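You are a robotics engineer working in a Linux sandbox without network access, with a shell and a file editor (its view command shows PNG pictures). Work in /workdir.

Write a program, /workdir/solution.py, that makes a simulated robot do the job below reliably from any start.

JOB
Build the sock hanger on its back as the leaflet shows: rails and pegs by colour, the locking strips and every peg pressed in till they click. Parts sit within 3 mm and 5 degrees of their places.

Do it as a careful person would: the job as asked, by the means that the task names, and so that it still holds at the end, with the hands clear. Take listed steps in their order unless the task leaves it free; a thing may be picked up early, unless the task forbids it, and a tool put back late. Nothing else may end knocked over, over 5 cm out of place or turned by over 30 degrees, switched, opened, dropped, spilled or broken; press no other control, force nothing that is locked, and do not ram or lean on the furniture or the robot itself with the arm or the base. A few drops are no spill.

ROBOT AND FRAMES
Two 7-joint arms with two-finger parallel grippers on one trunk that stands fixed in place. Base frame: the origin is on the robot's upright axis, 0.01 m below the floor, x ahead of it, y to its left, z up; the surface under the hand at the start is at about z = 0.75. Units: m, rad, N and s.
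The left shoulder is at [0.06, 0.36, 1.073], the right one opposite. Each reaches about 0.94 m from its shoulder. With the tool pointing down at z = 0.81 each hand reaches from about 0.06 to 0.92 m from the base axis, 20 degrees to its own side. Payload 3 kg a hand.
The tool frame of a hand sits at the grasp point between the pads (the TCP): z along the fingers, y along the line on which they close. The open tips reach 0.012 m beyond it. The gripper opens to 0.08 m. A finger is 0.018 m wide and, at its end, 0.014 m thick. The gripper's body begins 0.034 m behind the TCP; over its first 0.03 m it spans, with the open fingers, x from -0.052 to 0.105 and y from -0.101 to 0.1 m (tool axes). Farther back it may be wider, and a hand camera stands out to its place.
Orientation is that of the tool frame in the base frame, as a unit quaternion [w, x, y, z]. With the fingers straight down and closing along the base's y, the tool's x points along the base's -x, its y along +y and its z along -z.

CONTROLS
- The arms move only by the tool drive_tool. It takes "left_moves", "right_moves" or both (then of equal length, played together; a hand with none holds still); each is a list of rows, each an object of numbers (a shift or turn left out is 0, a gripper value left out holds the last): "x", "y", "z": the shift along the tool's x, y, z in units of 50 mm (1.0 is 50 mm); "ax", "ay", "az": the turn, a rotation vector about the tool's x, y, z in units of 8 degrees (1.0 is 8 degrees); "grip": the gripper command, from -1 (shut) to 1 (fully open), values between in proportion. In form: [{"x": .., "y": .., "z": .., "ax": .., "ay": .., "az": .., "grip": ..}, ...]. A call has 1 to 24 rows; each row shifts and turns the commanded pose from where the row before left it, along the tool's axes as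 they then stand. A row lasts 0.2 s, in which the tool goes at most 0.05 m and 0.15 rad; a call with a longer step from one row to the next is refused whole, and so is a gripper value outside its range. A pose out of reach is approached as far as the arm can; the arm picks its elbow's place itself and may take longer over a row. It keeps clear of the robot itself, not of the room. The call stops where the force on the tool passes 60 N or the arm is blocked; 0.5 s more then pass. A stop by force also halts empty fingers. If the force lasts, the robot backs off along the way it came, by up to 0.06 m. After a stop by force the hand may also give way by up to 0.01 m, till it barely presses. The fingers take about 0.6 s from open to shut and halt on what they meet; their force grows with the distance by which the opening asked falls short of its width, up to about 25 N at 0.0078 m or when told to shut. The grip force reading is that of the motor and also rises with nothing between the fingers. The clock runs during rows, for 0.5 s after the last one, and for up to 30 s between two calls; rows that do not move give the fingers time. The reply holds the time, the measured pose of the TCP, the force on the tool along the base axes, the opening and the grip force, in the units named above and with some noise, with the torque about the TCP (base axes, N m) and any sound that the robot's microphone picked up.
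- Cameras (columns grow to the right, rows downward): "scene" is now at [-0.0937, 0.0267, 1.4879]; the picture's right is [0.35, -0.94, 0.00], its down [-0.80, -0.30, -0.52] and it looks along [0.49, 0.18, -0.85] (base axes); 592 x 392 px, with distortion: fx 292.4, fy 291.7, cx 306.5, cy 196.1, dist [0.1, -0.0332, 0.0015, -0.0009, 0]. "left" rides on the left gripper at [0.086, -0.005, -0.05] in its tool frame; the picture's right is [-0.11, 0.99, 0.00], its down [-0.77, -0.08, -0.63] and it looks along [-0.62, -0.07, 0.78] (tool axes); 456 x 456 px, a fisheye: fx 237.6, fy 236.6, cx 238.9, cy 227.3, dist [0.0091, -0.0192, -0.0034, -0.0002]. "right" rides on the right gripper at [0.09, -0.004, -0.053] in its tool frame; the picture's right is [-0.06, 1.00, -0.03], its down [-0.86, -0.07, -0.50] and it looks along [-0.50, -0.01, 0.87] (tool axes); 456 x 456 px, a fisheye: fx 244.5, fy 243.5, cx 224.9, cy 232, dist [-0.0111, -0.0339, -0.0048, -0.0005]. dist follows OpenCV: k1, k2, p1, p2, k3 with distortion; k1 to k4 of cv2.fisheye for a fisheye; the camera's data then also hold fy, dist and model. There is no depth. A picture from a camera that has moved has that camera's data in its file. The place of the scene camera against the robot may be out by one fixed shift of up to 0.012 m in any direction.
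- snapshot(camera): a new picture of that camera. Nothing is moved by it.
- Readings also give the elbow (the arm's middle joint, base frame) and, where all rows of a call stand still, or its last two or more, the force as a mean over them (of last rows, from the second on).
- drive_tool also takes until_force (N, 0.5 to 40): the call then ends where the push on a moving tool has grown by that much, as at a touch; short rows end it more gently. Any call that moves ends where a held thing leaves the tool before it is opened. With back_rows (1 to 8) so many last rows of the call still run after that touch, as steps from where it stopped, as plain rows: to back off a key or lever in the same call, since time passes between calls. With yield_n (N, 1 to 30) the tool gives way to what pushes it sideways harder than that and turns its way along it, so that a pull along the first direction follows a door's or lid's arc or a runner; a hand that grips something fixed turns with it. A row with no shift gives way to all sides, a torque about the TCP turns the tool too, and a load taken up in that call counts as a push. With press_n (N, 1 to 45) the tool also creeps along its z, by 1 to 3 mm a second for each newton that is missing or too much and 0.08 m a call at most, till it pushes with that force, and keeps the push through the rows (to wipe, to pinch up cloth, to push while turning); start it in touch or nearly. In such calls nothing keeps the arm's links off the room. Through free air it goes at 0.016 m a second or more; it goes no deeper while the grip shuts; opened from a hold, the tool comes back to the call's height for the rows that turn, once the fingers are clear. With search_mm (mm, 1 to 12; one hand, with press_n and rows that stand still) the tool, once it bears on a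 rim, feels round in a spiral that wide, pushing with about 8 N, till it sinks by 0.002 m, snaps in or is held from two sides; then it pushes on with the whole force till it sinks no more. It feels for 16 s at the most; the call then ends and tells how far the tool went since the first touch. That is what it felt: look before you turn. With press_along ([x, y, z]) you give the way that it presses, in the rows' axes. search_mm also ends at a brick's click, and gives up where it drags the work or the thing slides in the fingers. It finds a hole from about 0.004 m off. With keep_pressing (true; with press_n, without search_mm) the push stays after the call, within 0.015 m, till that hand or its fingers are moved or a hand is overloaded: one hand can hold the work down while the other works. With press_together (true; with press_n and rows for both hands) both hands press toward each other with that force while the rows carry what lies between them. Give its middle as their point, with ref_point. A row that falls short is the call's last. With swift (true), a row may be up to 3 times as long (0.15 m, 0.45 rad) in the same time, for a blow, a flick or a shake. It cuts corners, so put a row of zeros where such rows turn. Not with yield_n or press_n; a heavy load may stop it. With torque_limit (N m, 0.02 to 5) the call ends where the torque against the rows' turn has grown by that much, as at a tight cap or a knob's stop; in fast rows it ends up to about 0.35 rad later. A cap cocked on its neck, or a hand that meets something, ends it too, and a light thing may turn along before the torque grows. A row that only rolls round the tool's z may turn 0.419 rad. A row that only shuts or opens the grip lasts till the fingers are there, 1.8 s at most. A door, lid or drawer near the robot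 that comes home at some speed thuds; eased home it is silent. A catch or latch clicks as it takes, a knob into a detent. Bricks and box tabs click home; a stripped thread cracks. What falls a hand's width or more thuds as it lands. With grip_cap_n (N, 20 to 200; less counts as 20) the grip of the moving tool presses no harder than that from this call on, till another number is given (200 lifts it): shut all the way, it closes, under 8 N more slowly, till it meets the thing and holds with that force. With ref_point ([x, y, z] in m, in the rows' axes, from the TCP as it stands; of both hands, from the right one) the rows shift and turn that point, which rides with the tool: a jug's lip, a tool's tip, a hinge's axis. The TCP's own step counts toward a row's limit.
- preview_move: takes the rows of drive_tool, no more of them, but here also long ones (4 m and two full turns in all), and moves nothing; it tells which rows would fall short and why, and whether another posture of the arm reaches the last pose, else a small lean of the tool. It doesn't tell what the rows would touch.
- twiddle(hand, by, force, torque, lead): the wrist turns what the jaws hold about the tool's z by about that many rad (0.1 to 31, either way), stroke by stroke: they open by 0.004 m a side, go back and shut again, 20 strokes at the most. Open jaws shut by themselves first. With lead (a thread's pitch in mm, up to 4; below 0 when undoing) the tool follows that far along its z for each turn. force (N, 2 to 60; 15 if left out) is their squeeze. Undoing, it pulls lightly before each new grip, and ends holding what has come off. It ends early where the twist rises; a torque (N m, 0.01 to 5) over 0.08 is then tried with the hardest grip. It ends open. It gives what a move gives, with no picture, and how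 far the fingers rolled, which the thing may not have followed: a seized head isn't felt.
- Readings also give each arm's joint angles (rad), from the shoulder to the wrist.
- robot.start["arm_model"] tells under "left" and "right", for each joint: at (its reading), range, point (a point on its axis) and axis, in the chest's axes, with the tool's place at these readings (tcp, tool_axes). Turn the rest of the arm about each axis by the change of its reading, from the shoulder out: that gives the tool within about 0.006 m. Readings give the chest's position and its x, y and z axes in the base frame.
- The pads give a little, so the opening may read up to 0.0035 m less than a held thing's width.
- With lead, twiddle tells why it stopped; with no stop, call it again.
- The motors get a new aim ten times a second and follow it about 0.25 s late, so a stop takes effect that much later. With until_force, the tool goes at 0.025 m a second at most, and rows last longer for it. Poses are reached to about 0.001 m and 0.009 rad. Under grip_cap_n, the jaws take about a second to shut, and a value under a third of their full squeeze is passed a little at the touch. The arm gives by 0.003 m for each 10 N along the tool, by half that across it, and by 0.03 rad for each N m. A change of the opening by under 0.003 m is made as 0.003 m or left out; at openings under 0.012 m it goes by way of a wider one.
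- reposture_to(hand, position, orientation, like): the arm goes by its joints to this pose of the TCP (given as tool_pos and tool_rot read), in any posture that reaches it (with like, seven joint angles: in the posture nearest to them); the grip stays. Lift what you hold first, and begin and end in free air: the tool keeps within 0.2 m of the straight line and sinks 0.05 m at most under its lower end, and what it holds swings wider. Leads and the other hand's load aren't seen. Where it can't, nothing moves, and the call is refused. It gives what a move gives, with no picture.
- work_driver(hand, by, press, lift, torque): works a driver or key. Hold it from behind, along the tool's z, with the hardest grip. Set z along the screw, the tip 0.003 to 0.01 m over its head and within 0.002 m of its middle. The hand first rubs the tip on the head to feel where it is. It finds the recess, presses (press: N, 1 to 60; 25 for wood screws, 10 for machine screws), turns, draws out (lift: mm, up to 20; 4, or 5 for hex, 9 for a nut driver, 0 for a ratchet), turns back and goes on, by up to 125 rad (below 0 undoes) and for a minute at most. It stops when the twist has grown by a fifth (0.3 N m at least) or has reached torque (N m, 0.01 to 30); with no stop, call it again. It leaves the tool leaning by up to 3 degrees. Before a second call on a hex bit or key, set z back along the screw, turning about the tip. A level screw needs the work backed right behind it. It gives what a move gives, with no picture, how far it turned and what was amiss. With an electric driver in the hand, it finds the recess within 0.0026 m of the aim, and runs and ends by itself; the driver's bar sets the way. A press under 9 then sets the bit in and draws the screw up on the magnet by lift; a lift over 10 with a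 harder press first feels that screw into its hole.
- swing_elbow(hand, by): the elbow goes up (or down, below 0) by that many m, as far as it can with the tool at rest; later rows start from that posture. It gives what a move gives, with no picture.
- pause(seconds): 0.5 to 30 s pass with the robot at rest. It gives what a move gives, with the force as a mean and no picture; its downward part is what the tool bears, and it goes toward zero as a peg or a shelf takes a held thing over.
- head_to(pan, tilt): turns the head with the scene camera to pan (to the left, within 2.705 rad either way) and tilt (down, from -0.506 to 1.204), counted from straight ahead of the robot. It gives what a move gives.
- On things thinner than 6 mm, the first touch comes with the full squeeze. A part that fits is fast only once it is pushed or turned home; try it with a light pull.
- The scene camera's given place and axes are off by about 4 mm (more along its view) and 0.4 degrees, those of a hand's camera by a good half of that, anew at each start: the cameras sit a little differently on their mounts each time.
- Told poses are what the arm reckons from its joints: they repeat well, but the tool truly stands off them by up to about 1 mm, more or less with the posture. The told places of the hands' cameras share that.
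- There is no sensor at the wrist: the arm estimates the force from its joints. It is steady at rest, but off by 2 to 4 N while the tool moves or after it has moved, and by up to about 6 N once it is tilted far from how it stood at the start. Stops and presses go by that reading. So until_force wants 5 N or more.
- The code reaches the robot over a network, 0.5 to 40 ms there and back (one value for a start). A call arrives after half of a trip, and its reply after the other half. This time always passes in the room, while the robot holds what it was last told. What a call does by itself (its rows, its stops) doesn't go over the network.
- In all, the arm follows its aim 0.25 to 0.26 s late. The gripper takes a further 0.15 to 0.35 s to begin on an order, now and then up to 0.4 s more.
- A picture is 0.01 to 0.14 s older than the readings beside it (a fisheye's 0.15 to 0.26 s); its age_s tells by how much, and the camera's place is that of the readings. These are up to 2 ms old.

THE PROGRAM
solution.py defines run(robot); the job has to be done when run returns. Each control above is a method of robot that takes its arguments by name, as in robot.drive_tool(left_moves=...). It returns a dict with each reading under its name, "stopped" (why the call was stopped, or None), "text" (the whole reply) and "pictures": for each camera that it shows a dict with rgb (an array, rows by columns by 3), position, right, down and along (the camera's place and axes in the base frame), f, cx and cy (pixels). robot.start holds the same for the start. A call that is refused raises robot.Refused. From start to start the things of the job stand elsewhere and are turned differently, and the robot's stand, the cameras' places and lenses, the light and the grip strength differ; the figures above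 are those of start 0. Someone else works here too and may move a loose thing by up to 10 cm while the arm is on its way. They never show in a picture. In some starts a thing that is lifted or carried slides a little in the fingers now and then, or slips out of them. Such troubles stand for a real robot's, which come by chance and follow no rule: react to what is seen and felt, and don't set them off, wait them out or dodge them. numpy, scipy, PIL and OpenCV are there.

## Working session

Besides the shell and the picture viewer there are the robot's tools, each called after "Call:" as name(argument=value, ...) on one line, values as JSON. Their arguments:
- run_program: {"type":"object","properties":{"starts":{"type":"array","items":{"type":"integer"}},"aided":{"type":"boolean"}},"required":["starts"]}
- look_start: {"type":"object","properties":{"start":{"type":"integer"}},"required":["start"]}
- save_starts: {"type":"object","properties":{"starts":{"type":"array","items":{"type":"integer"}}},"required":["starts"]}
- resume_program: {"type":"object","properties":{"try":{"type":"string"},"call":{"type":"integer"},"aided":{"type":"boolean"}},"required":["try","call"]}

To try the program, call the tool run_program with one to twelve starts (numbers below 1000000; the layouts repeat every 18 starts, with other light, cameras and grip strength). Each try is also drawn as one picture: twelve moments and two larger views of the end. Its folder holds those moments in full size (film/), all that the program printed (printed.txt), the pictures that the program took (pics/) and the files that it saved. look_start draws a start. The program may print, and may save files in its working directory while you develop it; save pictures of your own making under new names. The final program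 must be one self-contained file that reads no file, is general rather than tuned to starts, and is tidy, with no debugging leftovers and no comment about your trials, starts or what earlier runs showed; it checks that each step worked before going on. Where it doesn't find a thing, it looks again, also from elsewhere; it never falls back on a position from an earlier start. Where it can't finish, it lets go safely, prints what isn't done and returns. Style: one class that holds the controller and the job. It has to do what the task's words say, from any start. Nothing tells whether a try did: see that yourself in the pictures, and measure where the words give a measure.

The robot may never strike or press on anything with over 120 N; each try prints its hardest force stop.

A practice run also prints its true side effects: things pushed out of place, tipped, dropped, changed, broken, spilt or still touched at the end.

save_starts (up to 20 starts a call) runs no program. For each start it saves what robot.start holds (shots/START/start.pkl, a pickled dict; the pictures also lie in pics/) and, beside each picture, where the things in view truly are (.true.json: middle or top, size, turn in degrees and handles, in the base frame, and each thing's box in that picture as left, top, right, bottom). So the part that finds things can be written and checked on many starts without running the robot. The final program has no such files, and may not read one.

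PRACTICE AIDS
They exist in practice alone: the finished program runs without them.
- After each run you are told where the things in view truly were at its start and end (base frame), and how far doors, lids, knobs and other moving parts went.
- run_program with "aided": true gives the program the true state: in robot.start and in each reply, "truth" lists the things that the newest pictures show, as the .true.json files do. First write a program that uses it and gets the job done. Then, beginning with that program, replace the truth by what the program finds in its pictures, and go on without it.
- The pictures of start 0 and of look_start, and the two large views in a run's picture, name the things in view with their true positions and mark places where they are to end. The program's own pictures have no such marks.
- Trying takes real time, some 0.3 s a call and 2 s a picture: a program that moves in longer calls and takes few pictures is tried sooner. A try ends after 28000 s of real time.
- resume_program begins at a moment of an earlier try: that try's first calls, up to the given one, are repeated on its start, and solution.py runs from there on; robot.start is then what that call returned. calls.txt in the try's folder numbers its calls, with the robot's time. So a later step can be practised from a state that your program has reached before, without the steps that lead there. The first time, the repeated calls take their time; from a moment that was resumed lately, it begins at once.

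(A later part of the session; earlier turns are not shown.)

Call:
run_program(starts=[209,210,211,212,213,214,215,216,217], aided=true)

```text
start 209: the program ran to its end; ended at 896 s after 573 calls; force stops 0; side effects: none; picture: runs/055_start209/film.png
truly, at the start (base frame, m): hanger frame middle [0.578, 0.101, 0.746], turned -76.0 degrees; blue rail middle [0.542, 0.551, 0.739], turned 90.0 degrees; yellow rail middle [0.448, 0.275, 0.739], turned -87.0 degrees; green rail middle [0.593, 0.33, 0.739], turned -96.0 degrees; pink rail middle [0.501, 0.385, 0.739], turned 80.0 degrees; blue swivel peg middle [0.748, -0.209, 0.774], turned -163.0 degrees; blue swivel peg middle [0.753, -0.305, 0.774], turned 125.0 degrees; blue swivel peg middle [0.693, -0.164, 0.774], turned 111.0 degrees; yellow swivel peg middle [0.7, -0.308, 0.774], turned 63.0 degrees; yellow swivel peg middle [0.64, -0.167, 0.774], turned -56.0 degrees; yellow swivel peg middle [0.643, -0.215, 0.774], turned 70.0 degrees; green swivel peg middle [0.75, -0.257, 0.774], turned -126.0 degrees; green swivel peg middle [0.745, -0.161, 0.774], turned 177.0 degrees; green swivel peg middle [0.695, -0.212, 0.774], turned 26.0 degrees; pink swivel peg middle [0.698, -0.26, 0.774], turned 21.0 degrees; pink swivel peg middle [0.645, -0.263, 0.774], turned 56.0 degrees
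truly, at the end (base frame, m): hanger frame middle [0.572, 0.095, 0.746], turned -76.0 degrees; blue rail middle [0.547, 0.195, 0.747], turned 104.0 degrees; yellow rail middle [0.564, 0.129, 0.747], turned -76.0 degrees; green rail middle [0.581, 0.062, 0.747], turned -76.0 degrees; pink rail middle [0.598, -0.005, 0.747], turned 104.0 degrees; blue swivel peg middle [0.596, 0.207, 0.779], turned -76.0 degrees; blue swivel peg middle [0.547, 0.195, 0.779], turned 103.0 degrees; blue swivel peg middle [0.499, 0.183, 0.779], turned 103.0 degrees; yellow swivel peg middle [0.515, 0.117, 0.78], turned 104.0 degrees; yellow swivel peg middle [0.564, 0.129, 0.779], turned -76.0 degrees; yellow swivel peg middle [0.612, 0.141, 0.78], turned 104.0 degrees; green swivel peg middle [0.533, 0.049, 0.779], turned -77.0 degrees; green swivel peg middle [0.581, 0.062, 0.779], turned 104.0 degrees; green swivel peg middle [0.629, 0.074, 0.779], turned 105.0 degrees; pink swivel peg middle [0.646, 0.007, 0.779], turned 104.0 degrees; pink swivel peg middle [0.598, -0.005, 0.779], turned 103.0 degrees
The sock hanger is built.
s0.956 G41  yR(LOST@55)(face 0 t0 z-0)?l. gRl. bRlw. pRl. oSl! oSl! bPr! bPr.! bPr{slid@251 -0 3 t0}! | yPr.! yPrs-2! yPr! | gPr..! gPrs-2.{slid@408 0 5 t0}! gPr! | pPrs2^7.9@451f0.8s4^8.6@468s5^8.4@478s5^8.4@488f0.5s6! pPr.! pPr! | tilts

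start 210: the program ran to its end; ended at 747 s after 432 calls; force stops 0; side effects: none; picture: runs/055_start210/film.png
truly, at the start (base frame, m): hanger frame middle [0.658, 0.047, 0.757], turned -71.0 degrees; blue rail middle [0.655, 0.238, 0.75], turned -75.0 degrees; yellow rail middle [0.68, 0.299, 0.75], turned 96.0 degrees; green rail middle [0.711, 0.43, 0.75], turned 79.0 degrees; pink rail middle [0.817, 0.111, 0.75], turned 32.0 degrees; blue swivel peg middle [0.642, -0.332, 0.788], turned 132.0 degrees; blue swivel peg middle [0.7, -0.34, 0.788], turned 172.0 degrees; blue swivel peg middle [0.78, -0.191, 0.788], turned 143.0 degrees; yellow swivel peg middle [0.715, -0.235, 0.788], turned 96.0 degrees; yellow swivel peg middle [0.657, -0.227, 0.788], turned -114.0 degrees; yellow swivel peg middle [0.765, -0.296, 0.788], turned 74.0 degrees; green swivel peg middle [0.649, -0.28, 0.788], turned -84.0 degrees; green swivel peg middle [0.773, -0.244, 0.788], turned -103.0 degrees; green swivel peg middle [0.665, -0.175, 0.788], turned -15.0 degrees; pink swivel peg middle [0.707, -0.288, 0.788], turned 41.0 degrees; pink swivel peg middle [0.722, -0.183, 0.788], turned -71.0 degrees
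truly, at the end (base frame, m): hanger frame middle [0.653, 0.045, 0.757], turned -71.0 degrees; blue rail middle [0.615, 0.153, 0.759], turned -71.0 degrees; yellow rail middle [0.64, 0.08, 0.759], turned 109.0 degrees; green rail middle [0.665, 0.009, 0.759], turned 109.0 degrees; pink rail middle [0.691, -0.064, 0.759], turned 109.0 degrees; blue swivel peg middle [0.563, 0.135, 0.795], turned 109.0 degrees; blue swivel peg middle [0.615, 0.153, 0.794], turned 108.0 degrees; blue swivel peg middle [0.667, 0.172, 0.795], turned -71.0 degrees; yellow swivel peg middle [0.692, 0.099, 0.794], turned 109.0 degrees; yellow swivel peg middle [0.64, 0.08, 0.794], turned -71.0 degrees; yellow swivel peg middle [0.588, 0.062, 0.794], turned 109.0 degrees; green swivel peg middle [0.717, 0.027, 0.794], turned -71.0 degrees; green swivel peg middle [0.665, 0.009, 0.794], turned -70.0 degrees; green swivel peg middle [0.613, -0.009, 0.794], turned -70.0 degrees; pink swivel peg middle [0.743, -0.046, 0.794], turned 109.0 degrees; pink swivel peg middle [0.691, -0.064, 0.796], turned -71.0 degrees
The sock hanger is built.
s1.060 G22  yRl. gR(LOST@72)(face 0 t0 z-0)?l. bRl. pRl. oSl! oSl! bPr.! bPr.! bPr! | yPr! yPr.! yPr! | gPr! gPr! gPr! | pPr.! pPr! pPr! |/0.7: sh0.45 tilts

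start 211: the program ran to its end; ended at 978 s after 696 calls; force stops 0; side effects: none; picture: runs/055_start211/film.png
truly, at the start (base frame, m): hanger frame middle [0.566, 0.119, 0.743], turned -84.0 degrees; blue rail middle [0.658, 0.395, 0.737], turned 89.0 degrees; yellow rail middle [0.499, 0.303, 0.737], turned 117.0 degrees; green rail middle [0.402, 0.101, 0.737], turned 2.0 degrees; pink rail middle [0.718, 0.153, 0.737], turned 164.0 degrees; blue swivel peg middle [0.653, -0.112, 0.771], turned 102.0 degrees; blue swivel peg middle [0.644, -0.158, 0.771], turned -97.0 degrees; blue swivel peg middle [0.584, -0.194, 0.771], turned 130.0 degrees; yellow swivel peg middle [0.694, -0.168, 0.771], turned 25.0 degrees; yellow swivel peg middle [0.661, -0.066, 0.771], turned -92.0 degrees; yellow swivel peg middle [0.611, -0.056, 0.771], turned 101.0 degrees; green swivel peg middle [0.686, -0.214, 0.771], turned -55.0 degrees; green swivel peg middle [0.593, -0.148, 0.771], turned 54.0 degrees; green swivel peg middle [0.635, -0.204, 0.771], turned -13.0 degrees; pink swivel peg middle [0.712, -0.075, 0.771], turned -3.0 degrees; pink swivel peg middle [0.602, -0.102, 0.771], turned 30.0 degrees
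truly, at the end (base frame, m): hanger frame middle [0.559, 0.111, 0.743], turned -83.0 degrees; blue rail middle [0.547, 0.212, 0.745], turned 97.0 degrees; yellow rail middle [0.556, 0.145, 0.745], turned 97.0 degrees; green rail middle [0.563, 0.077, 0.745], turned 97.0 degrees; pink rail middle [0.57, 0.01, 0.745], turned -83.0 degrees; blue swivel peg middle [0.596, 0.218, 0.776], turned 96.0 degrees; blue swivel peg middle [0.547, 0.212, 0.776], turned -83.0 degrees; blue swivel peg middle [0.499, 0.206, 0.776], turned 97.0 degrees; yellow swivel peg middle [0.604, 0.151, 0.776], turned 96.0 degrees; yellow swivel peg middle [0.556, 0.145, 0.776], turned -84.0 degrees; yellow swivel peg middle [0.507, 0.139, 0.776], turned 97.0 degrees; green swivel peg middle [0.612, 0.083, 0.776], turned -83.0 degrees; green swivel peg middle [0.563, 0.077, 0.776], turned 97.0 degrees; green swivel peg middle [0.515, 0.071, 0.776], turned -83.0 degrees; pink swivel peg middle [0.522, 0.004, 0.776], turned -84.0 degrees; pink swivel peg middle [0.571, 0.01, 0.776], turned 97.0 degrees
The sock hanger is built.
s0.938 G26  yRl. gRl. bRl. pRl. oSl.P! oSl.P! bPl..! bPl! bP{kick@249 z1 t9}l! |/7.4:7. yPl.! yPl! yPr! | gP{kick@373 z0 t3}r{slid@389 -1 3 t4}^3.4@390.s-7.s-5{slid@429 0 3 t6}^-3.2@434f11.7s9s9{slid@448 -1 3 t1}{slid@461 1 3 t0}./3.6:0r{slid@486 -0 3 t0}^-4.3@487f4.5{slid@512 0 2 t0}.r.s-3{slid@555 0 3 t0}! gPr! gPr! | pPrs-4! pPr.! pPr! | tilts

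start 212: the program ran to its end; ended at 988 s after 639 calls; force stops 0; side effects: none; picture: runs/055_start212/film.png
truly, at the start (base frame, m): hanger frame middle [0.631, 0.245, 0.761], turned -89.0 degrees; blue rail middle [0.669, 0.488, 0.754], turned -83.0 degrees; yellow rail middle [0.655, 0.439, 0.754], turned -88.0 degrees; green rail middle [0.563, 0.692, 0.754], turned -100.0 degrees; pink rail middle [0.48, 0.257, 0.754], turned 10.0 degrees; blue swivel peg middle [0.606, -0.1, 0.791], turned -166.0 degrees; blue swivel peg middle [0.516, -0.173, 0.791], turned -13.0 degrees; blue swivel peg middle [0.639, -0.168, 0.791], turned 119.0 degrees; yellow swivel peg middle [0.676, -0.074, 0.791], turned -25.0 degrees; yellow swivel peg middle [0.573, -0.032, 0.791], turned -153.0 degrees; yellow swivel peg middle [0.625, -0.053, 0.791], turned 173.0 degrees; green swivel peg middle [0.587, -0.147, 0.791], turned 70.0 degrees; green swivel peg middle [0.62, -0.215, 0.791], turned -15.0 degrees; green swivel peg middle [0.535, -0.126, 0.791], turned 101.0 degrees; pink swivel peg middle [0.568, -0.194, 0.791], turned 130.0 degrees; pink swivel peg middle [0.657, -0.121, 0.791], turned -17.0 degrees
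truly, at the end (base frame, m): hanger frame middle [0.622, 0.245, 0.761], turned -90.0 degrees; blue rail middle [0.622, 0.354, 0.763], turned -90.0 degrees; yellow rail middle [0.622, 0.282, 0.763], turned -90.0 degrees; green rail middle [0.622, 0.208, 0.763], turned -90.0 degrees; pink rail middle [0.622, 0.136, 0.763], turned 90.0 degrees; blue swivel peg middle [0.569, 0.354, 0.796], turned -90.0 degrees; blue swivel peg middle [0.622, 0.354, 0.796], turned 90.0 degrees; blue swivel peg middle [0.675, 0.354, 0.797], turned -90.0 degrees; yellow swivel peg middle [0.569, 0.281, 0.797], turned 90.0 degrees; yellow swivel peg middle [0.622, 0.282, 0.796], turned -90.0 degrees; yellow swivel peg middle [0.674, 0.282, 0.797], turned -91.0 degrees; green swivel peg middle [0.57, 0.208, 0.796], turned 90.0 degrees; green swivel peg middle [0.622, 0.208, 0.797], turned -90.0 degrees; green swivel peg middle [0.675, 0.208, 0.797], turned -90.0 degrees; pink swivel peg middle [0.675, 0.136, 0.796], turned 90.0 degrees; pink swivel peg middle [0.622, 0.136, 0.796], turned 91.0 degrees
The sock hanger is built.
s1.012 G36  yRl. gRl. bRl. pRlww. oSlw.P! oSl.P! bPls-2.s-2.! bPls-3! bPls-3! | yPl.! yP{kick@309 z-0 t3}l! yP{kick@333 z-1 t6}l! |/4.9:5. gPl.s2{slid@400 1 6 t1}^-6.0@408f5.8.{kick@437 z-16 t1}l(LOST@437)/0.4:0 sh0.39/0.4:0 sh0.40/1.9:0 sh0.32(face seat t0 z13)l! gPr./3.7:0 sh0.49l! gPl! | pPl..! pP/3.1:0l.! pPl! | tilts

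start 213: the program ran to its end; ended at 754 s after 500 calls; force stops 0; side effects: none; picture: runs/055_start213/film.png
truly, at the start (base frame, m): hanger frame middle [0.599, 0.264, 0.751], turned -88.0 degrees; blue rail middle [0.555, 0.451, 0.744], turned 82.0 degrees; yellow rail middle [0.437, 0.174, 0.744], turned 12.0 degrees; green rail middle [0.527, 0.569, 0.744], turned 102.0 degrees; pink rail middle [0.445, 0.489, 0.744], turned -68.0 degrees; blue swivel peg middle [0.66, -0.132, 0.779], turned 6.0 degrees; blue swivel peg middle [0.553, -0.153, 0.779], turned -180.0 degrees; blue swivel peg middle [0.65, -0.084, 0.779], turned -179.0 degrees; yellow swivel peg middle [0.578, 0.002, 0.779], turned -81.0 degrees; yellow swivel peg middle [0.544, -0.105, 0.779], turned 42.0 degrees; yellow swivel peg middle [0.606, -0.142, 0.779], turned 43.0 degrees; green swivel peg middle [0.534, -0.057, 0.779], turned -168.0 degrees; green swivel peg middle [0.64, -0.036, 0.779], turned -129.0 degrees; green swivel peg middle [0.525, -0.008, 0.779], turned -135.0 degrees; pink swivel peg middle [0.631, 0.013, 0.779], turned -67.0 degrees; pink swivel peg middle [0.587, -0.046, 0.779], turned -11.0 degrees
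truly, at the end (base frame, m): hanger frame middle [0.603, 0.26, 0.751], turned -88.0 degrees; blue rail middle [0.599, 0.367, 0.752], turned 92.0 degrees; yellow rail middle [0.602, 0.296, 0.752], turned 92.0 degrees; green rail middle [0.604, 0.225, 0.752], turned 92.0 degrees; pink rail middle [0.606, 0.155, 0.752], turned -88.0 degrees; blue swivel peg middle [0.65, 0.368, 0.785], turned 92.0 degrees; blue swivel peg middle [0.599, 0.367, 0.785], turned -88.0 degrees; blue swivel peg middle [0.548, 0.365, 0.785], turned -88.0 degrees; yellow swivel peg middle [0.653, 0.298, 0.786], turned -88.0 degrees; yellow swivel peg middle [0.602, 0.296, 0.785], turned 91.0 degrees; yellow swivel peg middle [0.551, 0.295, 0.785], turned 92.0 degrees; green swivel peg middle [0.656, 0.227, 0.785], turned -88.0 degrees; green swivel peg middle [0.604, 0.225, 0.785], turned -89.0 degrees; green swivel peg middle [0.553, 0.223, 0.785], turned -88.0 degrees; pink swivel peg middle [0.555, 0.153, 0.785], turned -89.0 degrees; pink swivel peg middle [0.606, 0.155, 0.786], turned 92.0 degrees
The sock hanger is built.
s0.982 G39  gRl. yRl. bRl. pRl. oSl! oSl! bPl.s-3! bPl! bPl! | yPl.! yPl! yPl! | gPl..! gPl.! gPl! | pPl..! pPl.! pPl! | tilts

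start 214: the program ran to its end; ended at 703 s after 385 calls; force stops 2, the hardest at 60 N; side effects: none; picture: runs/055_start214/film.png
truly, at the start (base frame, m): hanger frame middle [0.484, 0.161, 0.762], turned -81.0 degrees; blue rail middle [0.484, 0.542, 0.755], turned -79.0 degrees; yellow rail middle [0.468, 0.372, 0.755], turned -104.0 degrees; green rail middle [0.42, 0.454, 0.755], turned -93.0 degrees; pink rail middle [0.458, 0.685, 0.755], turned -151.0 degrees; blue swivel peg middle [0.573, -0.063, 0.792], turned 113.0 degrees; blue swivel peg middle [0.466, -0.107, 0.792], turned -100.0 degrees; blue swivel peg middle [0.525, -0.252, 0.792], turned 26.0 degrees; yellow swivel peg middle [0.612, -0.16, 0.792], turned -133.0 degrees; yellow swivel peg middle [0.486, -0.155, 0.792], turned 94.0 degrees; yellow swivel peg middle [0.519, -0.085, 0.792], turned -46.0 degrees; green swivel peg middle [0.539, -0.133, 0.792], turned 32.0 degrees; green swivel peg middle [0.578, -0.23, 0.792], turned -140.0 degrees; green swivel peg middle [0.505, -0.203, 0.792], turned -30.0 degrees; pink swivel peg middle [0.631, -0.208, 0.792], turned -70.0 degrees; pink swivel peg middle [0.559, -0.182, 0.792], turned -24.0 degrees
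truly, at the end (base frame, m): hanger frame middle [0.485, 0.16, 0.762], turned -80.0 degrees; blue rail middle [0.465, 0.271, 0.763], turned -80.0 degrees; yellow rail middle [0.478, 0.197, 0.763], turned -80.0 degrees; green rail middle [0.492, 0.123, 0.763], turned -80.0 degrees; pink rail middle [0.504, 0.049, 0.763], turned 100.0 degrees; blue swivel peg middle [0.432, 0.265, 0.799], turned -79.0 degrees; blue swivel peg middle [0.466, 0.271, 0.798], turned -80.0 degrees; blue swivel peg middle [0.519, 0.28, 0.799], turned 100.0 degrees; yellow swivel peg middle [0.612, -0.16, 0.792], turned -133.0 degrees; yellow swivel peg middle [0.486, -0.155, 0.792], turned 94.0 degrees; yellow swivel peg middle [0.519, -0.085, 0.792], turned -46.0 degrees; green swivel peg middle [0.539, -0.133, 0.792], turned 32.0 degrees; green swivel peg middle [0.578, -0.23, 0.792], turned -140.0 degrees; green swivel peg middle [0.505, -0.203, 0.792], turned -30.0 degrees; pink swivel peg middle [0.631, -0.208, 0.792], turned -70.0 degrees; pink swivel peg middle [0.559, -0.181, 0.792], turned -24.0 degrees
Stopped: the blue peg 12 is nowhere to be seen. Not put in: blue peg, yellow peg, yellow peg, yellow peg, green peg, green peg, green peg, pink peg, pink peg, pink peg.
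s1.041 G40  yRlw. gRl. bRlw. pRl. oSl! oSl.P! bPl.s-2! bPl! bP{kick@217 z0 t9}l{slid@228 4 8 t14}{slid@232 4 7 t16}^-14.9@238f18.7s-3^3.8@258^3.4@267^3.3@276s-4^3.1@290^2.8@299^3.0@308s-4{slid@320 2 6 t23}./6.2: sh0.45?/10.6:?/12.3:?/31.2: sh0.35(LOST@338)/7.6: sh0.18/1.4: sh0.09/10.5: sh0.19/7.9: sh0.13/8.2: sh0.21/6.3: sh0.17 tilts 39,

start 215: the program ran to its end; ended at 834 s after 568 calls; force stops 0; side effects: none; picture: runs/055_start215/film.png
truly, at the start (base frame, m): hanger frame middle [0.508, -0.003, 0.756], turned -93.0 degrees; blue rail middle [0.368, 0.108, 0.749], turned -10.0 degrees; yellow rail middle [0.512, 0.476, 0.749], turned -138.0 degrees; green rail middle [0.578, 0.204, 0.749], turned -75.0 degrees; pink rail middle [0.659, -0.034, 0.749], turned 5.0 degrees; blue swivel peg middle [0.449, -0.295, 0.785], turned -104.0 degrees; blue swivel peg middle [0.43, -0.249, 0.785], turned -14.0 degrees; blue swivel peg middle [0.481, -0.228, 0.785], turned -113.0 degrees; yellow swivel peg middle [0.5, -0.274, 0.785], turned -47.0 degrees; yellow swivel peg middle [0.55, -0.253, 0.785], turned 2.0 degrees; yellow swivel peg middle [0.469, -0.341, 0.785], turned -153.0 degrees; green swivel peg middle [0.519, -0.32, 0.785], turned 124.0 degrees; green swivel peg middle [0.531, -0.207, 0.785], turned -101.0 degrees; green swivel peg middle [0.57, -0.299, 0.785], turned 43.0 degrees; pink swivel peg middle [0.589, -0.345, 0.785], turned -105.0 degrees; pink swivel peg middle [0.488, -0.387, 0.785], turned -114.0 degrees
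truly, at the end (base frame, m): hanger frame middle [0.524, 0.024, 0.756], turned -91.0 degrees; blue rail middle [0.527, 0.132, 0.757], turned 89.0 degrees; yellow rail middle [0.524, 0.06, 0.757], turned -91.0 degrees; green rail middle [0.523, -0.012, 0.757], turned -91.0 degrees; pink rail middle [0.521, -0.084, 0.757], turned 89.0 degrees; blue swivel peg middle [0.579, 0.13, 0.79], turned -91.0 degrees; blue swivel peg middle [0.527, 0.132, 0.79], turned 89.0 degrees; blue swivel peg middle [0.475, 0.133, 0.79], turned -91.0 degrees; yellow swivel peg middle [0.472, 0.062, 0.79], turned 88.0 degrees; yellow swivel peg middle [0.524, 0.06, 0.79], turned 89.0 degrees; yellow swivel peg middle [0.576, 0.059, 0.79], turned -92.0 degrees; green swivel peg middle [0.471, -0.011, 0.79], turned 89.0 degrees; green swivel peg middle [0.523, -0.012, 0.79], turned -91.0 degrees; green swivel peg middle [0.575, -0.013, 0.79], turned 88.0 degrees; pink swivel peg middle [0.573, -0.085, 0.79], turned -92.0 degrees; pink swivel peg middle [0.521, -0.084, 0.79], turned -91.0 degrees
The sock hanger is built.
s0.993 G38  gRl. yRlww. bRlw. pRl. oSl! oSl.P! bPl..! bPl.! bPls-3! | yPl.s4^8.1@301f-0.4s3{slid@326 1 3 t1}! yPl.! yPr! | gPrs-3.! gPrs-2.s-3! gPr! | pPr.! pPr! pPrs-2! | tilts

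start 216: the program ran to its end; ended at 825 s after 520 calls; force stops 0; side effects: none; picture: runs/055_start216/film.png
truly, at the start (base frame, m): hanger frame middle [0.444, 0.271, 0.764], turned -76.0 degrees; blue rail middle [0.283, 0.266, 0.757], turned 6.0 degrees; yellow rail middle [0.416, 0.62, 0.757], turned -85.0 degrees; green rail middle [0.394, 0.782, 0.757], turned 108.0 degrees; pink rail middle [0.311, 0.467, 0.757], turned -82.0 degrees; blue swivel peg middle [0.411, -0.103, 0.795], turned 29.0 degrees; blue swivel peg middle [0.468, -0.09, 0.795], turned 70.0 degrees; blue swivel peg middle [0.514, -0.025, 0.795], turned -180.0 degrees; yellow swivel peg middle [0.537, -0.13, 0.795], turned 77.0 degrees; yellow swivel peg middle [0.388, 0.001, 0.795], turned 52.0 degrees; yellow swivel peg middle [0.445, 0.014, 0.795], turned -91.0 degrees; green swivel peg middle [0.502, 0.027, 0.795], turned 25.0 degrees; green swivel peg middle [0.456, -0.038, 0.795], turned 104.0 degrees; green swivel peg middle [0.525, -0.077, 0.795], turned -5.0 degrees; pink swivel peg middle [0.399, -0.051, 0.795], turned -169.0 degrees; pink swivel peg middle [0.422, -0.155, 0.795], turned 166.0 degrees
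truly, at the end (base frame, m): hanger frame middle [0.446, 0.271, 0.764], turned -76.0 degrees; blue rail middle [0.419, 0.383, 0.765], turned -76.0 degrees; yellow rail middle [0.437, 0.308, 0.765], turned -76.0 degrees; green rail middle [0.454, 0.233, 0.765], turned 104.0 degrees; pink rail middle [0.474, 0.159, 0.765], turned -76.0 degrees; blue swivel peg middle [0.365, 0.37, 0.801], turned 104.0 degrees; blue swivel peg middle [0.419, 0.383, 0.801], turned 104.0 degrees; blue swivel peg middle [0.473, 0.396, 0.801], turned -75.0 degrees; yellow swivel peg middle [0.383, 0.295, 0.802], turned 105.0 degrees; yellow swivel peg middle [0.437, 0.308, 0.801], turned 104.0 degrees; yellow swivel peg middle [0.491, 0.321, 0.801], turned -76.0 degrees; green swivel peg middle [0.508, 0.246, 0.801], turned 104.0 degrees; green swivel peg middle [0.454, 0.233, 0.801], turned 104.0 degrees; green swivel peg middle [0.401, 0.22, 0.801], turned 103.0 degrees; pink swivel peg middle [0.42, 0.146, 0.801], turned -76.0 degrees; pink swivel peg middle [0.474, 0.159, 0.802], turned -76.0 degrees
The sock hanger is built.
s1.065 G42 (SHORT@52)(SHORT@56) yRlw. gRlw. pRl. bRr. oSl.P! oSl.P! bPl..! bPl.! bPl! | yPl.! yPl.! yP{kick@337 z1 t14}ls-2./14.7:15!(WEDGED@352) | gPl! gPl.! gPl! | pPl! pPl! pPl! | tilts

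start 217: the program ran to its end; ended at 842 s after 541 calls; force stops 0; side effects: none; picture: runs/055_start217/film.png
truly, at the start (base frame, m): hanger frame middle [0.561, 0.07, 0.763], turned -83.0 degrees; blue rail middle [0.7, 0.14, 0.756], turned -1.0 degrees; yellow rail middle [0.43, 0.105, 0.756], turned -176.0 degrees; green rail middle [0.667, 0.524, 0.756], turned -46.0 degrees; pink rail middle [0.57, 0.326, 0.756], turned -98.0 degrees; blue swivel peg middle [0.714, -0.176, 0.791], turned 82.0 degrees; blue swivel peg middle [0.6, -0.147, 0.791], turned -168.0 degrees; blue swivel peg middle [0.539, -0.223, 0.791], turned 63.0 degrees; yellow swivel peg middle [0.57, -0.185, 0.791], turned 65.0 degrees; yellow swivel peg middle [0.672, -0.143, 0.791], turned 117.0 degrees; yellow swivel peg middle [0.683, -0.214, 0.791], turned 147.0 degrees; green swivel peg middle [0.642, -0.181, 0.791], turned 86.0 degrees; green swivel peg middle [0.611, -0.219, 0.791], turned 176.0 degrees; green swivel peg middle [0.623, -0.29, 0.791], turned -58.0 degrees; pink swivel peg middle [0.63, -0.11, 0.791], turned -147.0 degrees; pink swivel peg middle [0.653, -0.252, 0.791], turned -165.0 degrees
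truly, at the end (base frame, m): hanger frame middle [0.556, 0.067, 0.763], turned -83.0 degrees; blue rail middle [0.543, 0.171, 0.764], turned 97.0 degrees; yellow rail middle [0.551, 0.102, 0.764], turned -83.0 degrees; green rail middle [0.561, 0.032, 0.764], turned -83.0 degrees; pink rail middle [0.569, -0.037, 0.764], turned -83.0 degrees; blue swivel peg middle [0.593, 0.177, 0.796], turned 98.0 degrees; blue swivel peg middle [0.543, 0.171, 0.796], turned -83.0 degrees; blue swivel peg middle [0.493, 0.165, 0.796], turned 97.0 degrees; yellow swivel peg middle [0.501, 0.096, 0.796], turned 97.0 degrees; yellow swivel peg middle [0.552, 0.102, 0.796], turned 96.0 degrees; yellow swivel peg middle [0.602, 0.108, 0.797], turned 97.0 degrees; green swivel peg middle [0.511, 0.026, 0.796], turned 98.0 degrees; green swivel peg middle [0.561, 0.032, 0.797], turned 97.0 degrees; green swivel peg middle [0.611, 0.039, 0.797], turned -83.0 degrees; pink swivel peg middle [0.519, -0.044, 0.796], turned 97.0 degrees; pink swivel peg middle [0.569, -0.037, 0.796], turned -83.0 degrees
The sock hanger is built.
s0.968 G35  gRlw. yRl. bRl. pRlw.(LOST@126)(face 0 t0 z7)l(h 2 -1 p-0)w. oSl! oSl! bPl.! bPl.! bPr! | yPr.! yPr! yPr! | gPr..! gPr.! gPr! | pPr..! pPr.! pPr! | tilts
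```

```bash
cd /workdir && python3 dev/tr.py 055_start214 215 215 | grep -v "^ *fit" | cut -c1-150 | head -150
```

```text
215 l 1 uf12 572.0 -62.9 804.6 y -156.5 L-0.1 -4.2 F [0.0 0.3 1.3] g23.5 0.1 
216 l 1 {'grip_cap_n': 42} 572.1 -62.8 804.5 y -156.5 L-0.1 -4.2 F [0.1 0.4 1.0] g12.5 36.8 
217 l 3 572.1 -62.3 821.7 y -156.5 L-0.1 -4.2 F [0.9 1.4 0.6] g12.5 36.6  | [5.4 0.9 0.1] t9/0.1
218 l 24 411.4 288.5 864.3 y 8.8 L0.1 -3.7 F [0.7 0.7 0.1] g12.5 36.9 
219 l 4 411.9 287.9 860.9 y 9.0 L0.0 -3.8 F [-0.4 0.9 0.1] g12.5 36.8  | [4.8 -0.5 -0.1] t9/0.4
220 snapshot left #51 line blue peg 12
 hold changed [0.02 0.34 0.01 -0.18 0.01 -0.58]
 swing -2.0
221 l 6 414.2 263.7 848.2 y 9.5 L0.7 -3.6 F [1.3 0.3 0.1] g12.5 36.7  | [4.5 -0.9 0.6] t9/0.8
222 l 2 uf7 414.4 263.3 818.3 y 9.5 L0.2 -3.6 F [0.6 0.7 -0.2] g12.5 36.7 STOP  | [4.2 -1.3 0.5] t11/0.6
223 l 2 414.2 263.2 818.3 y 9.5 L0.2 -3.9 F [-1.4 -1.8 11.4] g12.5 36.6  | [4.4 -1.3 0.5] t11/0.3
224 l 2 415.1 263.4 817.9 y 9.0 L-0.1 -3.7 F [-2.5 -0.5 20.9] g12.5 36.4  | [4.6 -0.4 0.9] t12/0.6
225 l 2 415.4 263.1 817.7 y 9.4 L0.3 -4.2 F [-1.0 1.2 29.6] g12.5 36.6  | [4.1 -1.2 0.1] t12/0.2
226 l 2 415.9 262.9 817.5 y 9.5 L0.4 -3.9 F [0.6 1.1 36.9] g12.5 37.0  | [3.7 -0.9 0.3] t12/0.3
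227 l 2 416.2 263.0 817.1 y 9.6 L0.2 -4.0 F [3.3 0.9 46.6] g12.5 37.0  | [3.4 -0.9 0.7] t13/0.2
228 l 2 412.2 264.4 809.8 y 9.0 L0.2 -3.6 F [2.7 2.4 24.9] g12.8 38.4  | [8.4 -1. 8.1] t14/0.6
229 l 2 413.2 264.4 809.1 y 9.4 L0.3 -3.5 F [-0.1 3.2 33.4] g12.6 37.3  | [8.4 -1.1 8.8] t16/0.7
230 l 2 415.4 263.7 807.6 y 9.4 L0.6 -3.8 F [2.4 7.0 39.2] g12.5 37.1  | [8.3 -0.4 9.2] t19/0.6
231 l 2 415.8 263.6 807.2 y 9.5 L0.2 -4.0 F [5.6 8.3 45.5] g12.5 36.9  | [8.9 -0.4 9.6] t19/0.2
232 l 2 411.1 262.8 797.6 y 9.5 L0.4 -3.9 F [2.6 1.9 16.8] g12.5 36.6  | [11.5 -1. 15.2] t16/0.3
233 l 2 411.4 263.1 797.5 y 9.5 L0.0 -3.6 F [-7.8 -1.9 26.9] g12.5 36.6  | [12.1 -1.4 15.4] t16/0.7
234 l 2 413.1 262.8 797.4 y 9.1 L0.2 -3.5 F [-11.4 -0.1 33.9] g12.5 37.2  | [11.5 -0.9 15.5] t16/0.7
235 l 2 413.3 262.6 797.2 y 9.5 L0.4 -3.9 F [-14.7 -1.5 44.6] g12.5 36.8  | [11.4 -0.8 15.6] t16/0.3
236 l 2 414.1 262.8 796.2 y 9.4 L0.1 -3.9 F [-15.6 -2.6 47.3] g12.5 36.8  | [11.5 -1. 16.6] t16/0.3
237 l 2 414.5 262.8 796.0 y 9.3 L0.2 -4.0 F [-16.3 -4.0 51.8] g12.5 36.8  | [11.1 -0.9 16.8] t17/0.2
238 l 3 414.0 262.7 796.2 y 9.3 L0.2 -4.2 F [2.0 0.5 3.3] g12.5 36.7  | [10.7 -0.7 16.6] t17/0.1
 pushed blue peg 12 -14.9 False first touch [0.6 -0.1 7.4]
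239 l 3 413.9 262.5 812.8 y 9.2 L0.2 -4.2 F [1.3 0.8 -0.6] g12.5 37.3  | [10.8 -0.5 17.] t17/0.1
240 snapshot left #52 out
241 l 8 409.1 287.9 861.0 y 9.8 L0.5 -4.1 F [1.8 1.4 0.6] g12.5 36.5  | [10.5 -1. 15.8] t17/0.3
242 snapshot left #53 line blue peg 12
 hold changed [0. 0. -0. 0. 0. -0.]
243 l 6 412.3 269.3 848.0 y 9.1 L0.3 -3.7 F [0.1 1.0 0.3] g12.5 36.3  | [11.2 -1.4 16.9] t17/0.5
244 l 2 uf7 413.1 268.6 801.8 y 9.5 L0.2 -3.6 F [0.3 -0.2 1.0] g12.5 36.5 STOP  | [10.5 -0.6 16.1] t17/0.6
245 l 2 412.8 269.1 801.8 y 9.6 L0.0 -3.7 F [1.1 -1.1 6.9] g12.5 37.0  | [10.8 -1.2 16.1] t17/0.5
246 l 2 412.8 268.7 801.6 y 9.6 L0.4 -3.9 F [-0.7 0.8 20.7] g12.5 36.8  | [10.8 -0.8 16.2] t17/0.3
247 l 1 412.3 268.3 801.4 y 9.6 L0.3 -4.1 F [0.5 1.6 5.5] g12.5 36.9  | [11.4 -0.5 17.4] t17/0.2
 pushed blue peg 12 -9.3 False first touch [-0.1 -0.7 -9.1]
 swing -3.0
248 l 2 411.7 268.6 810.1 y 9.5 L0.4 -3.9 F [0.2 0.8 0.5] g12.5 36.5  | [11. -0.7 -2.] t17/0.3
249 l 6 413.6 262.5 829.4 y 9.6 L0.5 -3.9 F [0.9 0.2 1.6] g12.5 37.3  | [11.1 -0.6 -2.3] t17/0.4
250 l 2 uf7 413.9 262.9 797.9 y 9.8 L0.5 -4.0 F [1.1 0.6 -1.9] g12.5 36.6 STOP  | [11.7 -1.1 -1.8] t17/0.4
251 l 2 413.4 263.2 797.4 y 9.6 L-0.2 -3.7 F [1.4 -0.2 4.4] g12.5 36.4  | [11.3 -0.4 -2.2] t17/0.7
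252 l 2 413.5 263.0 796.9 y 9.1 L0.3 -3.6 F [-1.5 2.3 16.1] g12.5 36.8  | [11.1 -1. -1.7] t17/0.6
253 l 2 413.5 262.7 796.2 y 9.8 L0.1 -4.0 F [-1.3 3.6 20.5] g12.5 36.8  | [11.1 -0.9 -2.1] t17/0.2
254 l 2 413.8 262.7 796.1 y 9.8 L0.4 -3.9 F [-4.9 1.6 30.3] g12.5 36.3  | [10.8 -0.8 -2.] t17/0.3
255 l 2 413.9 262.8 796.0 y 9.6 L0.1 -4.0 F [-2.6 1.5 36.4] g12.5 36.7  | [10.7 -0.9 -1.9] t17/0.2
256 l 2 414.0 262.7 795.9 y 9.3 L0.4 -4.2 F [-3.1 3.3 47.3] g12.5 37.1  | [10.7 -0.7 -1.8] t17/0.2
257 l 2 414.0 262.6 796.0 y 9.3 L0.0 -4.1 F [-3.8 1.6 52.6] g12.5 37.3  | [10.7 -0.6 -1.9] t17/0.2
258 l 3 414.2 262.7 796.4 y 9.3 L-0.1 -4.0 F [0.8 1.4 1.0] g12.5 37.1  | [11.4 -0.9 -2.3] t17/0.3
 pushed blue peg 12 3.8 False first touch [0.9 -0.2 5.7]
259 l 1 414.0 263.5 797.0 y 9.3 L-0.1 -3.7 F [1.1 1.1 -1.5] g12.5 36.3  | [10.6 -0.5 -1.8] t17/0.6
260 l 2 414.4 263.0 796.5 y 9.8 L0.4 -3.7 F [-0.2 1.3 3.5] g12.5 37.1  | [11.2 -1.2 -2.3] t17/0.5
261 l 2 414.3 262.9 796.5 y 9.6 L0.3 -3.7 F [-2.6 2.2 15.9] g12.5 36.7  | [11.3 -1.1 -2.3] t17/0.5
262 l 2 414.3 263.0 796.0 y 9.3 L0.1 -4.0 F [-3.9 0.4 20.9] g12.5 37.1  | [11.3 -1.1 -1.9] t17/0.2
263 l 2 414.5 262.8 796.0 y 9.8 L0.3 -4.1 F [-5.1 0.6 29.0] g12.5 36.8  | [11.1 -1. -1.9] t17/0.2
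264 l 2 414.5 262.8 795.9 y 9.4 L0.4 -4.1 F [-5.3 3.3 39.5] g12.5 36.5  | [11.1 -0.9 -1.8] t17/0.2
265 l 2 414.5 262.9 795.8 y 9.4 L0.1 -4.0 F [-5.7 1.3 45.5] g12.5 36.4  | [11.1 -1. -1.7] t17/0.2
266 l 2 414.6 262.8 795.7 y 9.4 L0.0 -4.1 F [-6.7 2.5 52.9] g12.5 36.8  | [11. -0.9 -1.6] t17/0.2
267 l 3 414.6 262.6 796.0 y 9.5 L0.2 -4.2 F [0.6 1.1 1.5] g12.5 37.0  | [11.1 -0.7 -1.9] t17/0.1
 pushed blue peg 12 3.4 False first touch [0.1 0.4 4.7]
268 l 1 412.8 263.2 797.4 y 9.5 L0.2 -3.7 F [1.1 0.8 -1.3] g12.5 37.2  | [10.9 -0.3 -1.2] t18/0.5
269 l 2 412.9 262.8 797.1 y 9.5 L0.1 -3.8 F [-0.5 0.8 6.8] g12.5 37.0  | [10.7 -0.9 -1.9] t18/0.4
270 l 2 412.9 262.4 796.9 y 9.5 L0.6 -4.0 F [-0.4 2.6 16.1] g12.5 36.8  | [10.8 -0.4 -1.8] t17/0.5
271 l 2 412.9 262.8 795.7 y 9.5 L0.2 -3.9 F [-1.2 1.6 22.0] g12.5 36.8  | [10.7 -0.9 -1.6] t17/0.3
272 l 2 412.9 262.7 795.6 y 9.6 L0.1 -4.1 F [0.0 2.2 30.5] g12.5 36.3  | [10.8 -0.8 -1.5] t17/0.1
273 l 2 413.0 262.6 795.5 y 9.8 L0.1 -4.0 F [-1.1 2.2 37.0] g12.5 37.0  | [10.7 -0.7 -1.4] t17/0.2
274 l 2 413.1 262.5 795.5 y 9.5 L0.0 -3.9 F [-0.7 2.6 45.5] g12.5 36.6  | [10.6 -0.6 -1.4] t17/0.3
275 l 2 413.2 262.5 795.4 y 9.5 L0.2 -3.9 F [-0.9 1.0 51.9] g12.5 36.9  | [10.5 -0.5 -1.3] t17/0.3
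276 l 3 413.3 262.4 795.7 y 9.6 L0.4 -3.9 F [0.2 0.8 0.0] g12.5 36.7  | [11.4 -0.6 -1.6] t17/0.3
 pushed blue peg 12 3.3 False first touch [0.7 0.3 5.2]
277 l 3 413.1 262.1 812.8 y 9.5 L0.4 -3.9 F [0.0 0.1 -0.9] g12.5 36.9  | [10.5 -1.1 -1.7] t17/0.3
278 snapshot left #54 out
279 l 6 407.5 287.0 842.4 y 9.6 L0.2 -3.5 F [0.1 0.5 -0.2] g12.5 37.2  | [11. -1.2 -1.2] t18/0.7
280 snapshot left #55 line blue peg 12
 hold changed [0.04 -0.47 0.04 -0.15 0.02 0.18]
 swing -4.2
281 l 6 412.7 262.1 829.4 y 9.8 L0.3 -5.0 F [-0.3 1.9 0.6] g12.5 37.2  | [10.9 -0.9 -1.5] t16/0.7
282 l 2 uf7 413.3 263.0 798.6 y 9.6 L0.7 -5.0 F [0.8 0.6 0.7] g12.5 37.2 STOP  | [11.3 -0.8 -1.7] t17/0.9
283 l 2 412.7 262.5 797.6 y 9.8 L0.0 -4.8 F [1.1 2.9 7.9] g12.5 36.8  | [11. -0.3 -1.7] t17/0.7
284 l 2 412.1 262.3 796.9 y 9.6 L0.4 -5.0 F [0.4 0.0 11.6] g12.5 36.9  | [10.7 0. -2.] t16/0.7
285 l 2 412.1 262.1 795.6 y 9.6 L0.7 -4.8 F [-0.8 0.0 19.4] g12.5 37.1  | [10.7 0.2 -1.7] t17/0.7
286 l 2 412.3 262.3 795.5 y 9.6 L0.4 -4.7 F [-4.2 0.0 27.1] g12.5 36.7  | [10.4 0. -1.5] t17/0.5
287 l 2 412.3 262.4 795.5 y 9.6 L0.2 -5.0 F [-2.1 -0.5 32.8] g12.5 36.5  | [10.5 -0.1 -1.6] t17/0.7
288 l 2 412.4 262.4 795.4 y 9.8 L0.1 -5.1 F [-3.4 0.9 43.5] g12.5 36.9  | [10.4 -0.1 -1.5] t16/0.9
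289 l 2 412.5 262.3 795.3 y 9.8 L0.4 -5.2 F [-4.0 -0.4 49.4] g12.5 36.7  | [11.3 -0.1 -1.4] t16/1.0
290 l 3 411.9 262.2 795.6 y 9.8 L0.4 -5.3 F [0.7 1.2 0.3] g12.5 37.1  | [10.9 0. -1.8] t16/1.1
 pushed blue peg 12 3.1 False first touch [1.6 0.2 6.3]
291 l 1 413.2 263.1 796.2 y 9.8 L0.3 -4.5 F [0.3 1.1 -2.6] g12.5 36.5  | [10.4 -0.8 -1.2] t17/0.3
292 l 2 413.5 262.9 795.9 y 9.8 L0.2 -4.6 F [-1.4 1.2 6.6] g12.5 36.8  | [11.1 -0.7 -1.9] t17/0.4
293 l 2 413.2 262.5 795.7 y 9.9 L0.7 -5.4 F [-0.3 3.4 15.9] g12.5 37.1  | [10.6 -0.2 -1.8] t16/1.2
294 l 2 413.3 262.4 795.4 y 9.4 L0.5 -5.0 F [-1.2 3.1 21.6] g12.5 37.3  | [11.4 -0.2 -1.5] t17/0.8
295 l 2 413.3 262.4 795.4 y 9.3 L0.3 -5.0 F [-1.8 2.1 29.5] g12.5 36.5  | [11.4 -0.2 -1.5] t17/0.7
296 l 2 413.4 262.4 795.2 y 9.8 L0.2 -5.0 F [-3.3 0.9 38.7] g12.5 36.4  | [11.3 -0.3 -1.3] t17/0.8
297 l 2 413.4 262.3 795.2 y 9.9 L0.1 -5.0 F [-4.6 2.4 46.2] g12.5 36.7  | [11.4 -0.2 -1.3] t17/0.8
298 l 2 413.5 262.2 795.1 y 9.5 L0.3 -5.0 F [-6.3 0.6 54.7] g12.5 37.1  | [11.3 0. -1.2] t17/0.7
299 l 3 413.5 262.2 795.4 y 9.5 L0.4 -5.0 F [0.9 1.3 1.6] g12.5 36.7  | [11.1 -1. -1.5] t17/0.7
 pushed blue peg 12 2.8 False first touch [0.5 0.3 3.9]
300 l 1 411.7 262.0 796.7 y 9.5 L0.3 -4.7 F [0.4 -0.7 0.3] g12.5 36.7  | [10.9 -0.7 -1.7] t17/0.5
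301 l 2 411.8 262.8 796.3 y 9.5 L0.2 -4.7 F [0.0 -1.5 5.5] g12.5 37.1  | [10.9 -0.5 -1.3] t17/0.5
302 l 2 411.8 262.5 796.0 y 10.0 L0.6 -4.9 F [-0.6 1.2 15.2] g12.5 36.5  | [10.9 -0.3 -1.1] t17/0.7
303 l 2 411.7 262.2 795.3 y 9.7 L0.5 -5.3 F [-1.5 3.8 24.4] g12.5 37.1  | [11.1 0. -1.5] t16/1.1
304 l 2 411.7 262.2 795.2 y 9.8 L0.1 -5.3 F [-0.1 2.3 29.1] g12.5 36.7  | [11.1 -0. -1.4] t16/1.1
305 l 2 411.9 262.1 795.2 y 9.3 L0.4 -5.1 F [-1.1 0.6 37.8] g12.5 36.6  | [10.8 -0.8 -1.3] t17/0.9
306 l 2 412.0 262.1 795.2 y 9.8 L0.3 -5.0 F [0.1 2.8 45.0] g12.5 36.3  | [10.6 -0.8 -1.3] t17/0.7
307 l 2 412.1 262.0 795.1 y 9.9 L0.3 -4.9 F [-2.2 1.6 54.0] g12.5 36.5  | [10.5 -0.7 -1.2] t17/0.6
308 l 3 412.0 262.1 795.4 y 10.0 L0.4 -5.0 F [-0.4 0.7 1.7] g12.5 37.6  | [10.6 -0.9 -1.5] t17/0.8
 pushed blue peg 12 3.0 False first touch [0.6 -0.5 4.5]
309 l 3 412.0 262.0 812.1 y 10.0 L0.4 -4.9 F [0.5 -1.0 -0.7] g12.5 36.9  | [10.6 -0.8 -1.2] t17/0.6
310 snapshot left #56 out
311 l 6 406.9 286.5 842.9 y 9.5 L0.3 -3.7 F [0.8 0.5 1.0] g12.5 36.9  | [10.7 -0.2 -1.8] t18/0.5
312 snapshot left #57 line blue peg 12
 hold changed [0.05 0.44 0.05 -0.08 0.02 -0.07]
 swing -3.5
313 l 6 410.1 262.7 827.8 y 10.0 L0.7 -3.0 F [0.4 -0.3 -0.2] g12.5 37.0  | [10.3 -0.9 -1.6] t19/1.2
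314 l 2 uf7 410.0 262.2 799.9 y 10.0 L0.7 -3.0 F [1.1 1.0 1.0] g12.5 36.7 STOP  | [11.5 -0.6 -1.7] t19/1.2
315 l 2 410.3 262.2 799.8 y 10.0 L0.6 -2.5 F [-0.1 2.6 9.2] g12.5 37.2  | [11.1 -0.5 -1.5] t19/1.8
316 l 2 410.1 262.2 799.7 y 10.1 L0.1 -3.2 F [-1.3 3.9 22.7] g12.5 36.8  | [11.4 -0.7 -1.5] t19/1.1
317 l 2 410.5 262.1 799.6 y 9.6 L0.3 -2.8 F [-0.8 2.0 28.7] g12.5 36.6  | [10.8 -1.4 -1.3] t19/1.5
318 l 2 411.3 262.0 799.3 y 10.0 L0.5 -2.7 F [-0.5 4.9 40.0] g12.5 37.0  | [11. -1.3 -1.] t20/1.6
319 l 2 411.9 262.2 798.4 y 10.0 L0.3 -3.0 F [3.5 3.8 42.1] g12.5 36.4  | [11.6 -0.6 -1.2] t22/1.2
320 l 2 409.2 262.5 794.5 y 10.0 L0.8 -2.9 F [7.5 4.2 33.3] g12.5 37.1  | [13.1 -1.1 2.8] t23/1.4
321 l 2 409.4 262.5 794.4 y 9.8 L0.4 -2.6 F [2.7 5.5 44.5] g12.5 37.1  | [13.8 -1.3 3.] t23/1.7
322 l 2 409.7 262.1 794.0 y 9.9 L0.7 -3.0 F [1.5 5.2 51.8] g12.5 36.7  | [13.7 -0.8 3.3] t23/1.2
323 l 3 410.1 262.0 794.0 y 10.1 L0.4 -2.9 F [2.9 1.7 4.5] g12.5 37.0  | [13.3 -0.8 3.3] t24/1.3
 pushed blue peg 12 1.9 False first touch [0.4 0. 7.8]
324 l 1 410.2 262.1 794.0 y 10.1 L0.4 -2.8 F [1.1 0.8 0.3] g20.5 0.1 
325 l 5 407.0 261.1 843.6 y 10.1 L0.4 -2.8 F [-0.6 0.0 1.2] g20.5 0.1 
-- take blue peg 12 left 0.71 [0. 0. 47.88 0. -4. 0.] gap 30.5 to ('blue rail' [-54.0 0.0])
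326 l 6 407.5 262.6 861.0 y 9.2 L0.2 -3.8 F [1.8 0.0 0.6] g30.5 0.1 
327 snapshot left #58 take blue peg 12
 stance 6.2 share 0.45 true []
-- take blue peg 12 left 1.29 [0. 0. 48.38 0. -8. 0.] gap 30.5 to ('blue rail' [-54.0 0.0])
328 l 7 413.6 263.7 861.4 y 20.5 L-0.1 -1.4 F [-0.4 0.4 -0.1] g30.5 0.1 
329 snapshot left #59 take blue peg 12
 stance 10.6 share 0.59 true []
-- take blue peg 12 left 1.77 [0. 0. 48.88 0. -12. 0.] gap 30.5 to ('blue rail' [-54.0 0.0])
330 l 7 417.3 252.9 861.0 y 17.9 L6.5 -3.9 F [-0.2 -0.2 -0.8] g30.5 0.0 
331 snapshot left #60 take blue peg 12
 stance 12.3 share 0.71 true []
-- take blue peg 12 left 0.70 [0. 0. 47.88 0. -4. 0.] gap 30.5 to ('blue rail' [-54.0 0.0])
332 l 9 398.9 242.2 858.0 y 36.8 L6.0 -14.5 F [1.0 0.0 0.2] g30.5 0.1 
333 snapshot left #61 take blue peg 12
 stance 31.2 share 0.35 true []
334 l 2 399.8 244.1 847.0 y 37.3 L6.0 -15.1 F [1.0 0.1 1.6] g30.5 0.0 
335 l 1 uf12 406.1 254.3 809.2 y 36.8 L5.9 -14.4 F [-0.8 1.4 -0.2] g30.5 0.0 
336 l 1 {'grip_cap_n': 42} 405.9 254.1 809.4 y 36.8 L5.9 -14.4 F [-0.7 1.4 -0.3] g0.6 0.1 
337 l 1 405.9 254.1 809.4 y 36.8 L5.9 -14.4 F [-0.8 1.3 -0.3] g30.5 0.1 
338 l 5 399.1 242.7 857.7 y 36.8 L5.9 -14.4 F [-0.7 0.7 0.4] g30.5 0.1 
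-- LOST blue peg 12
```

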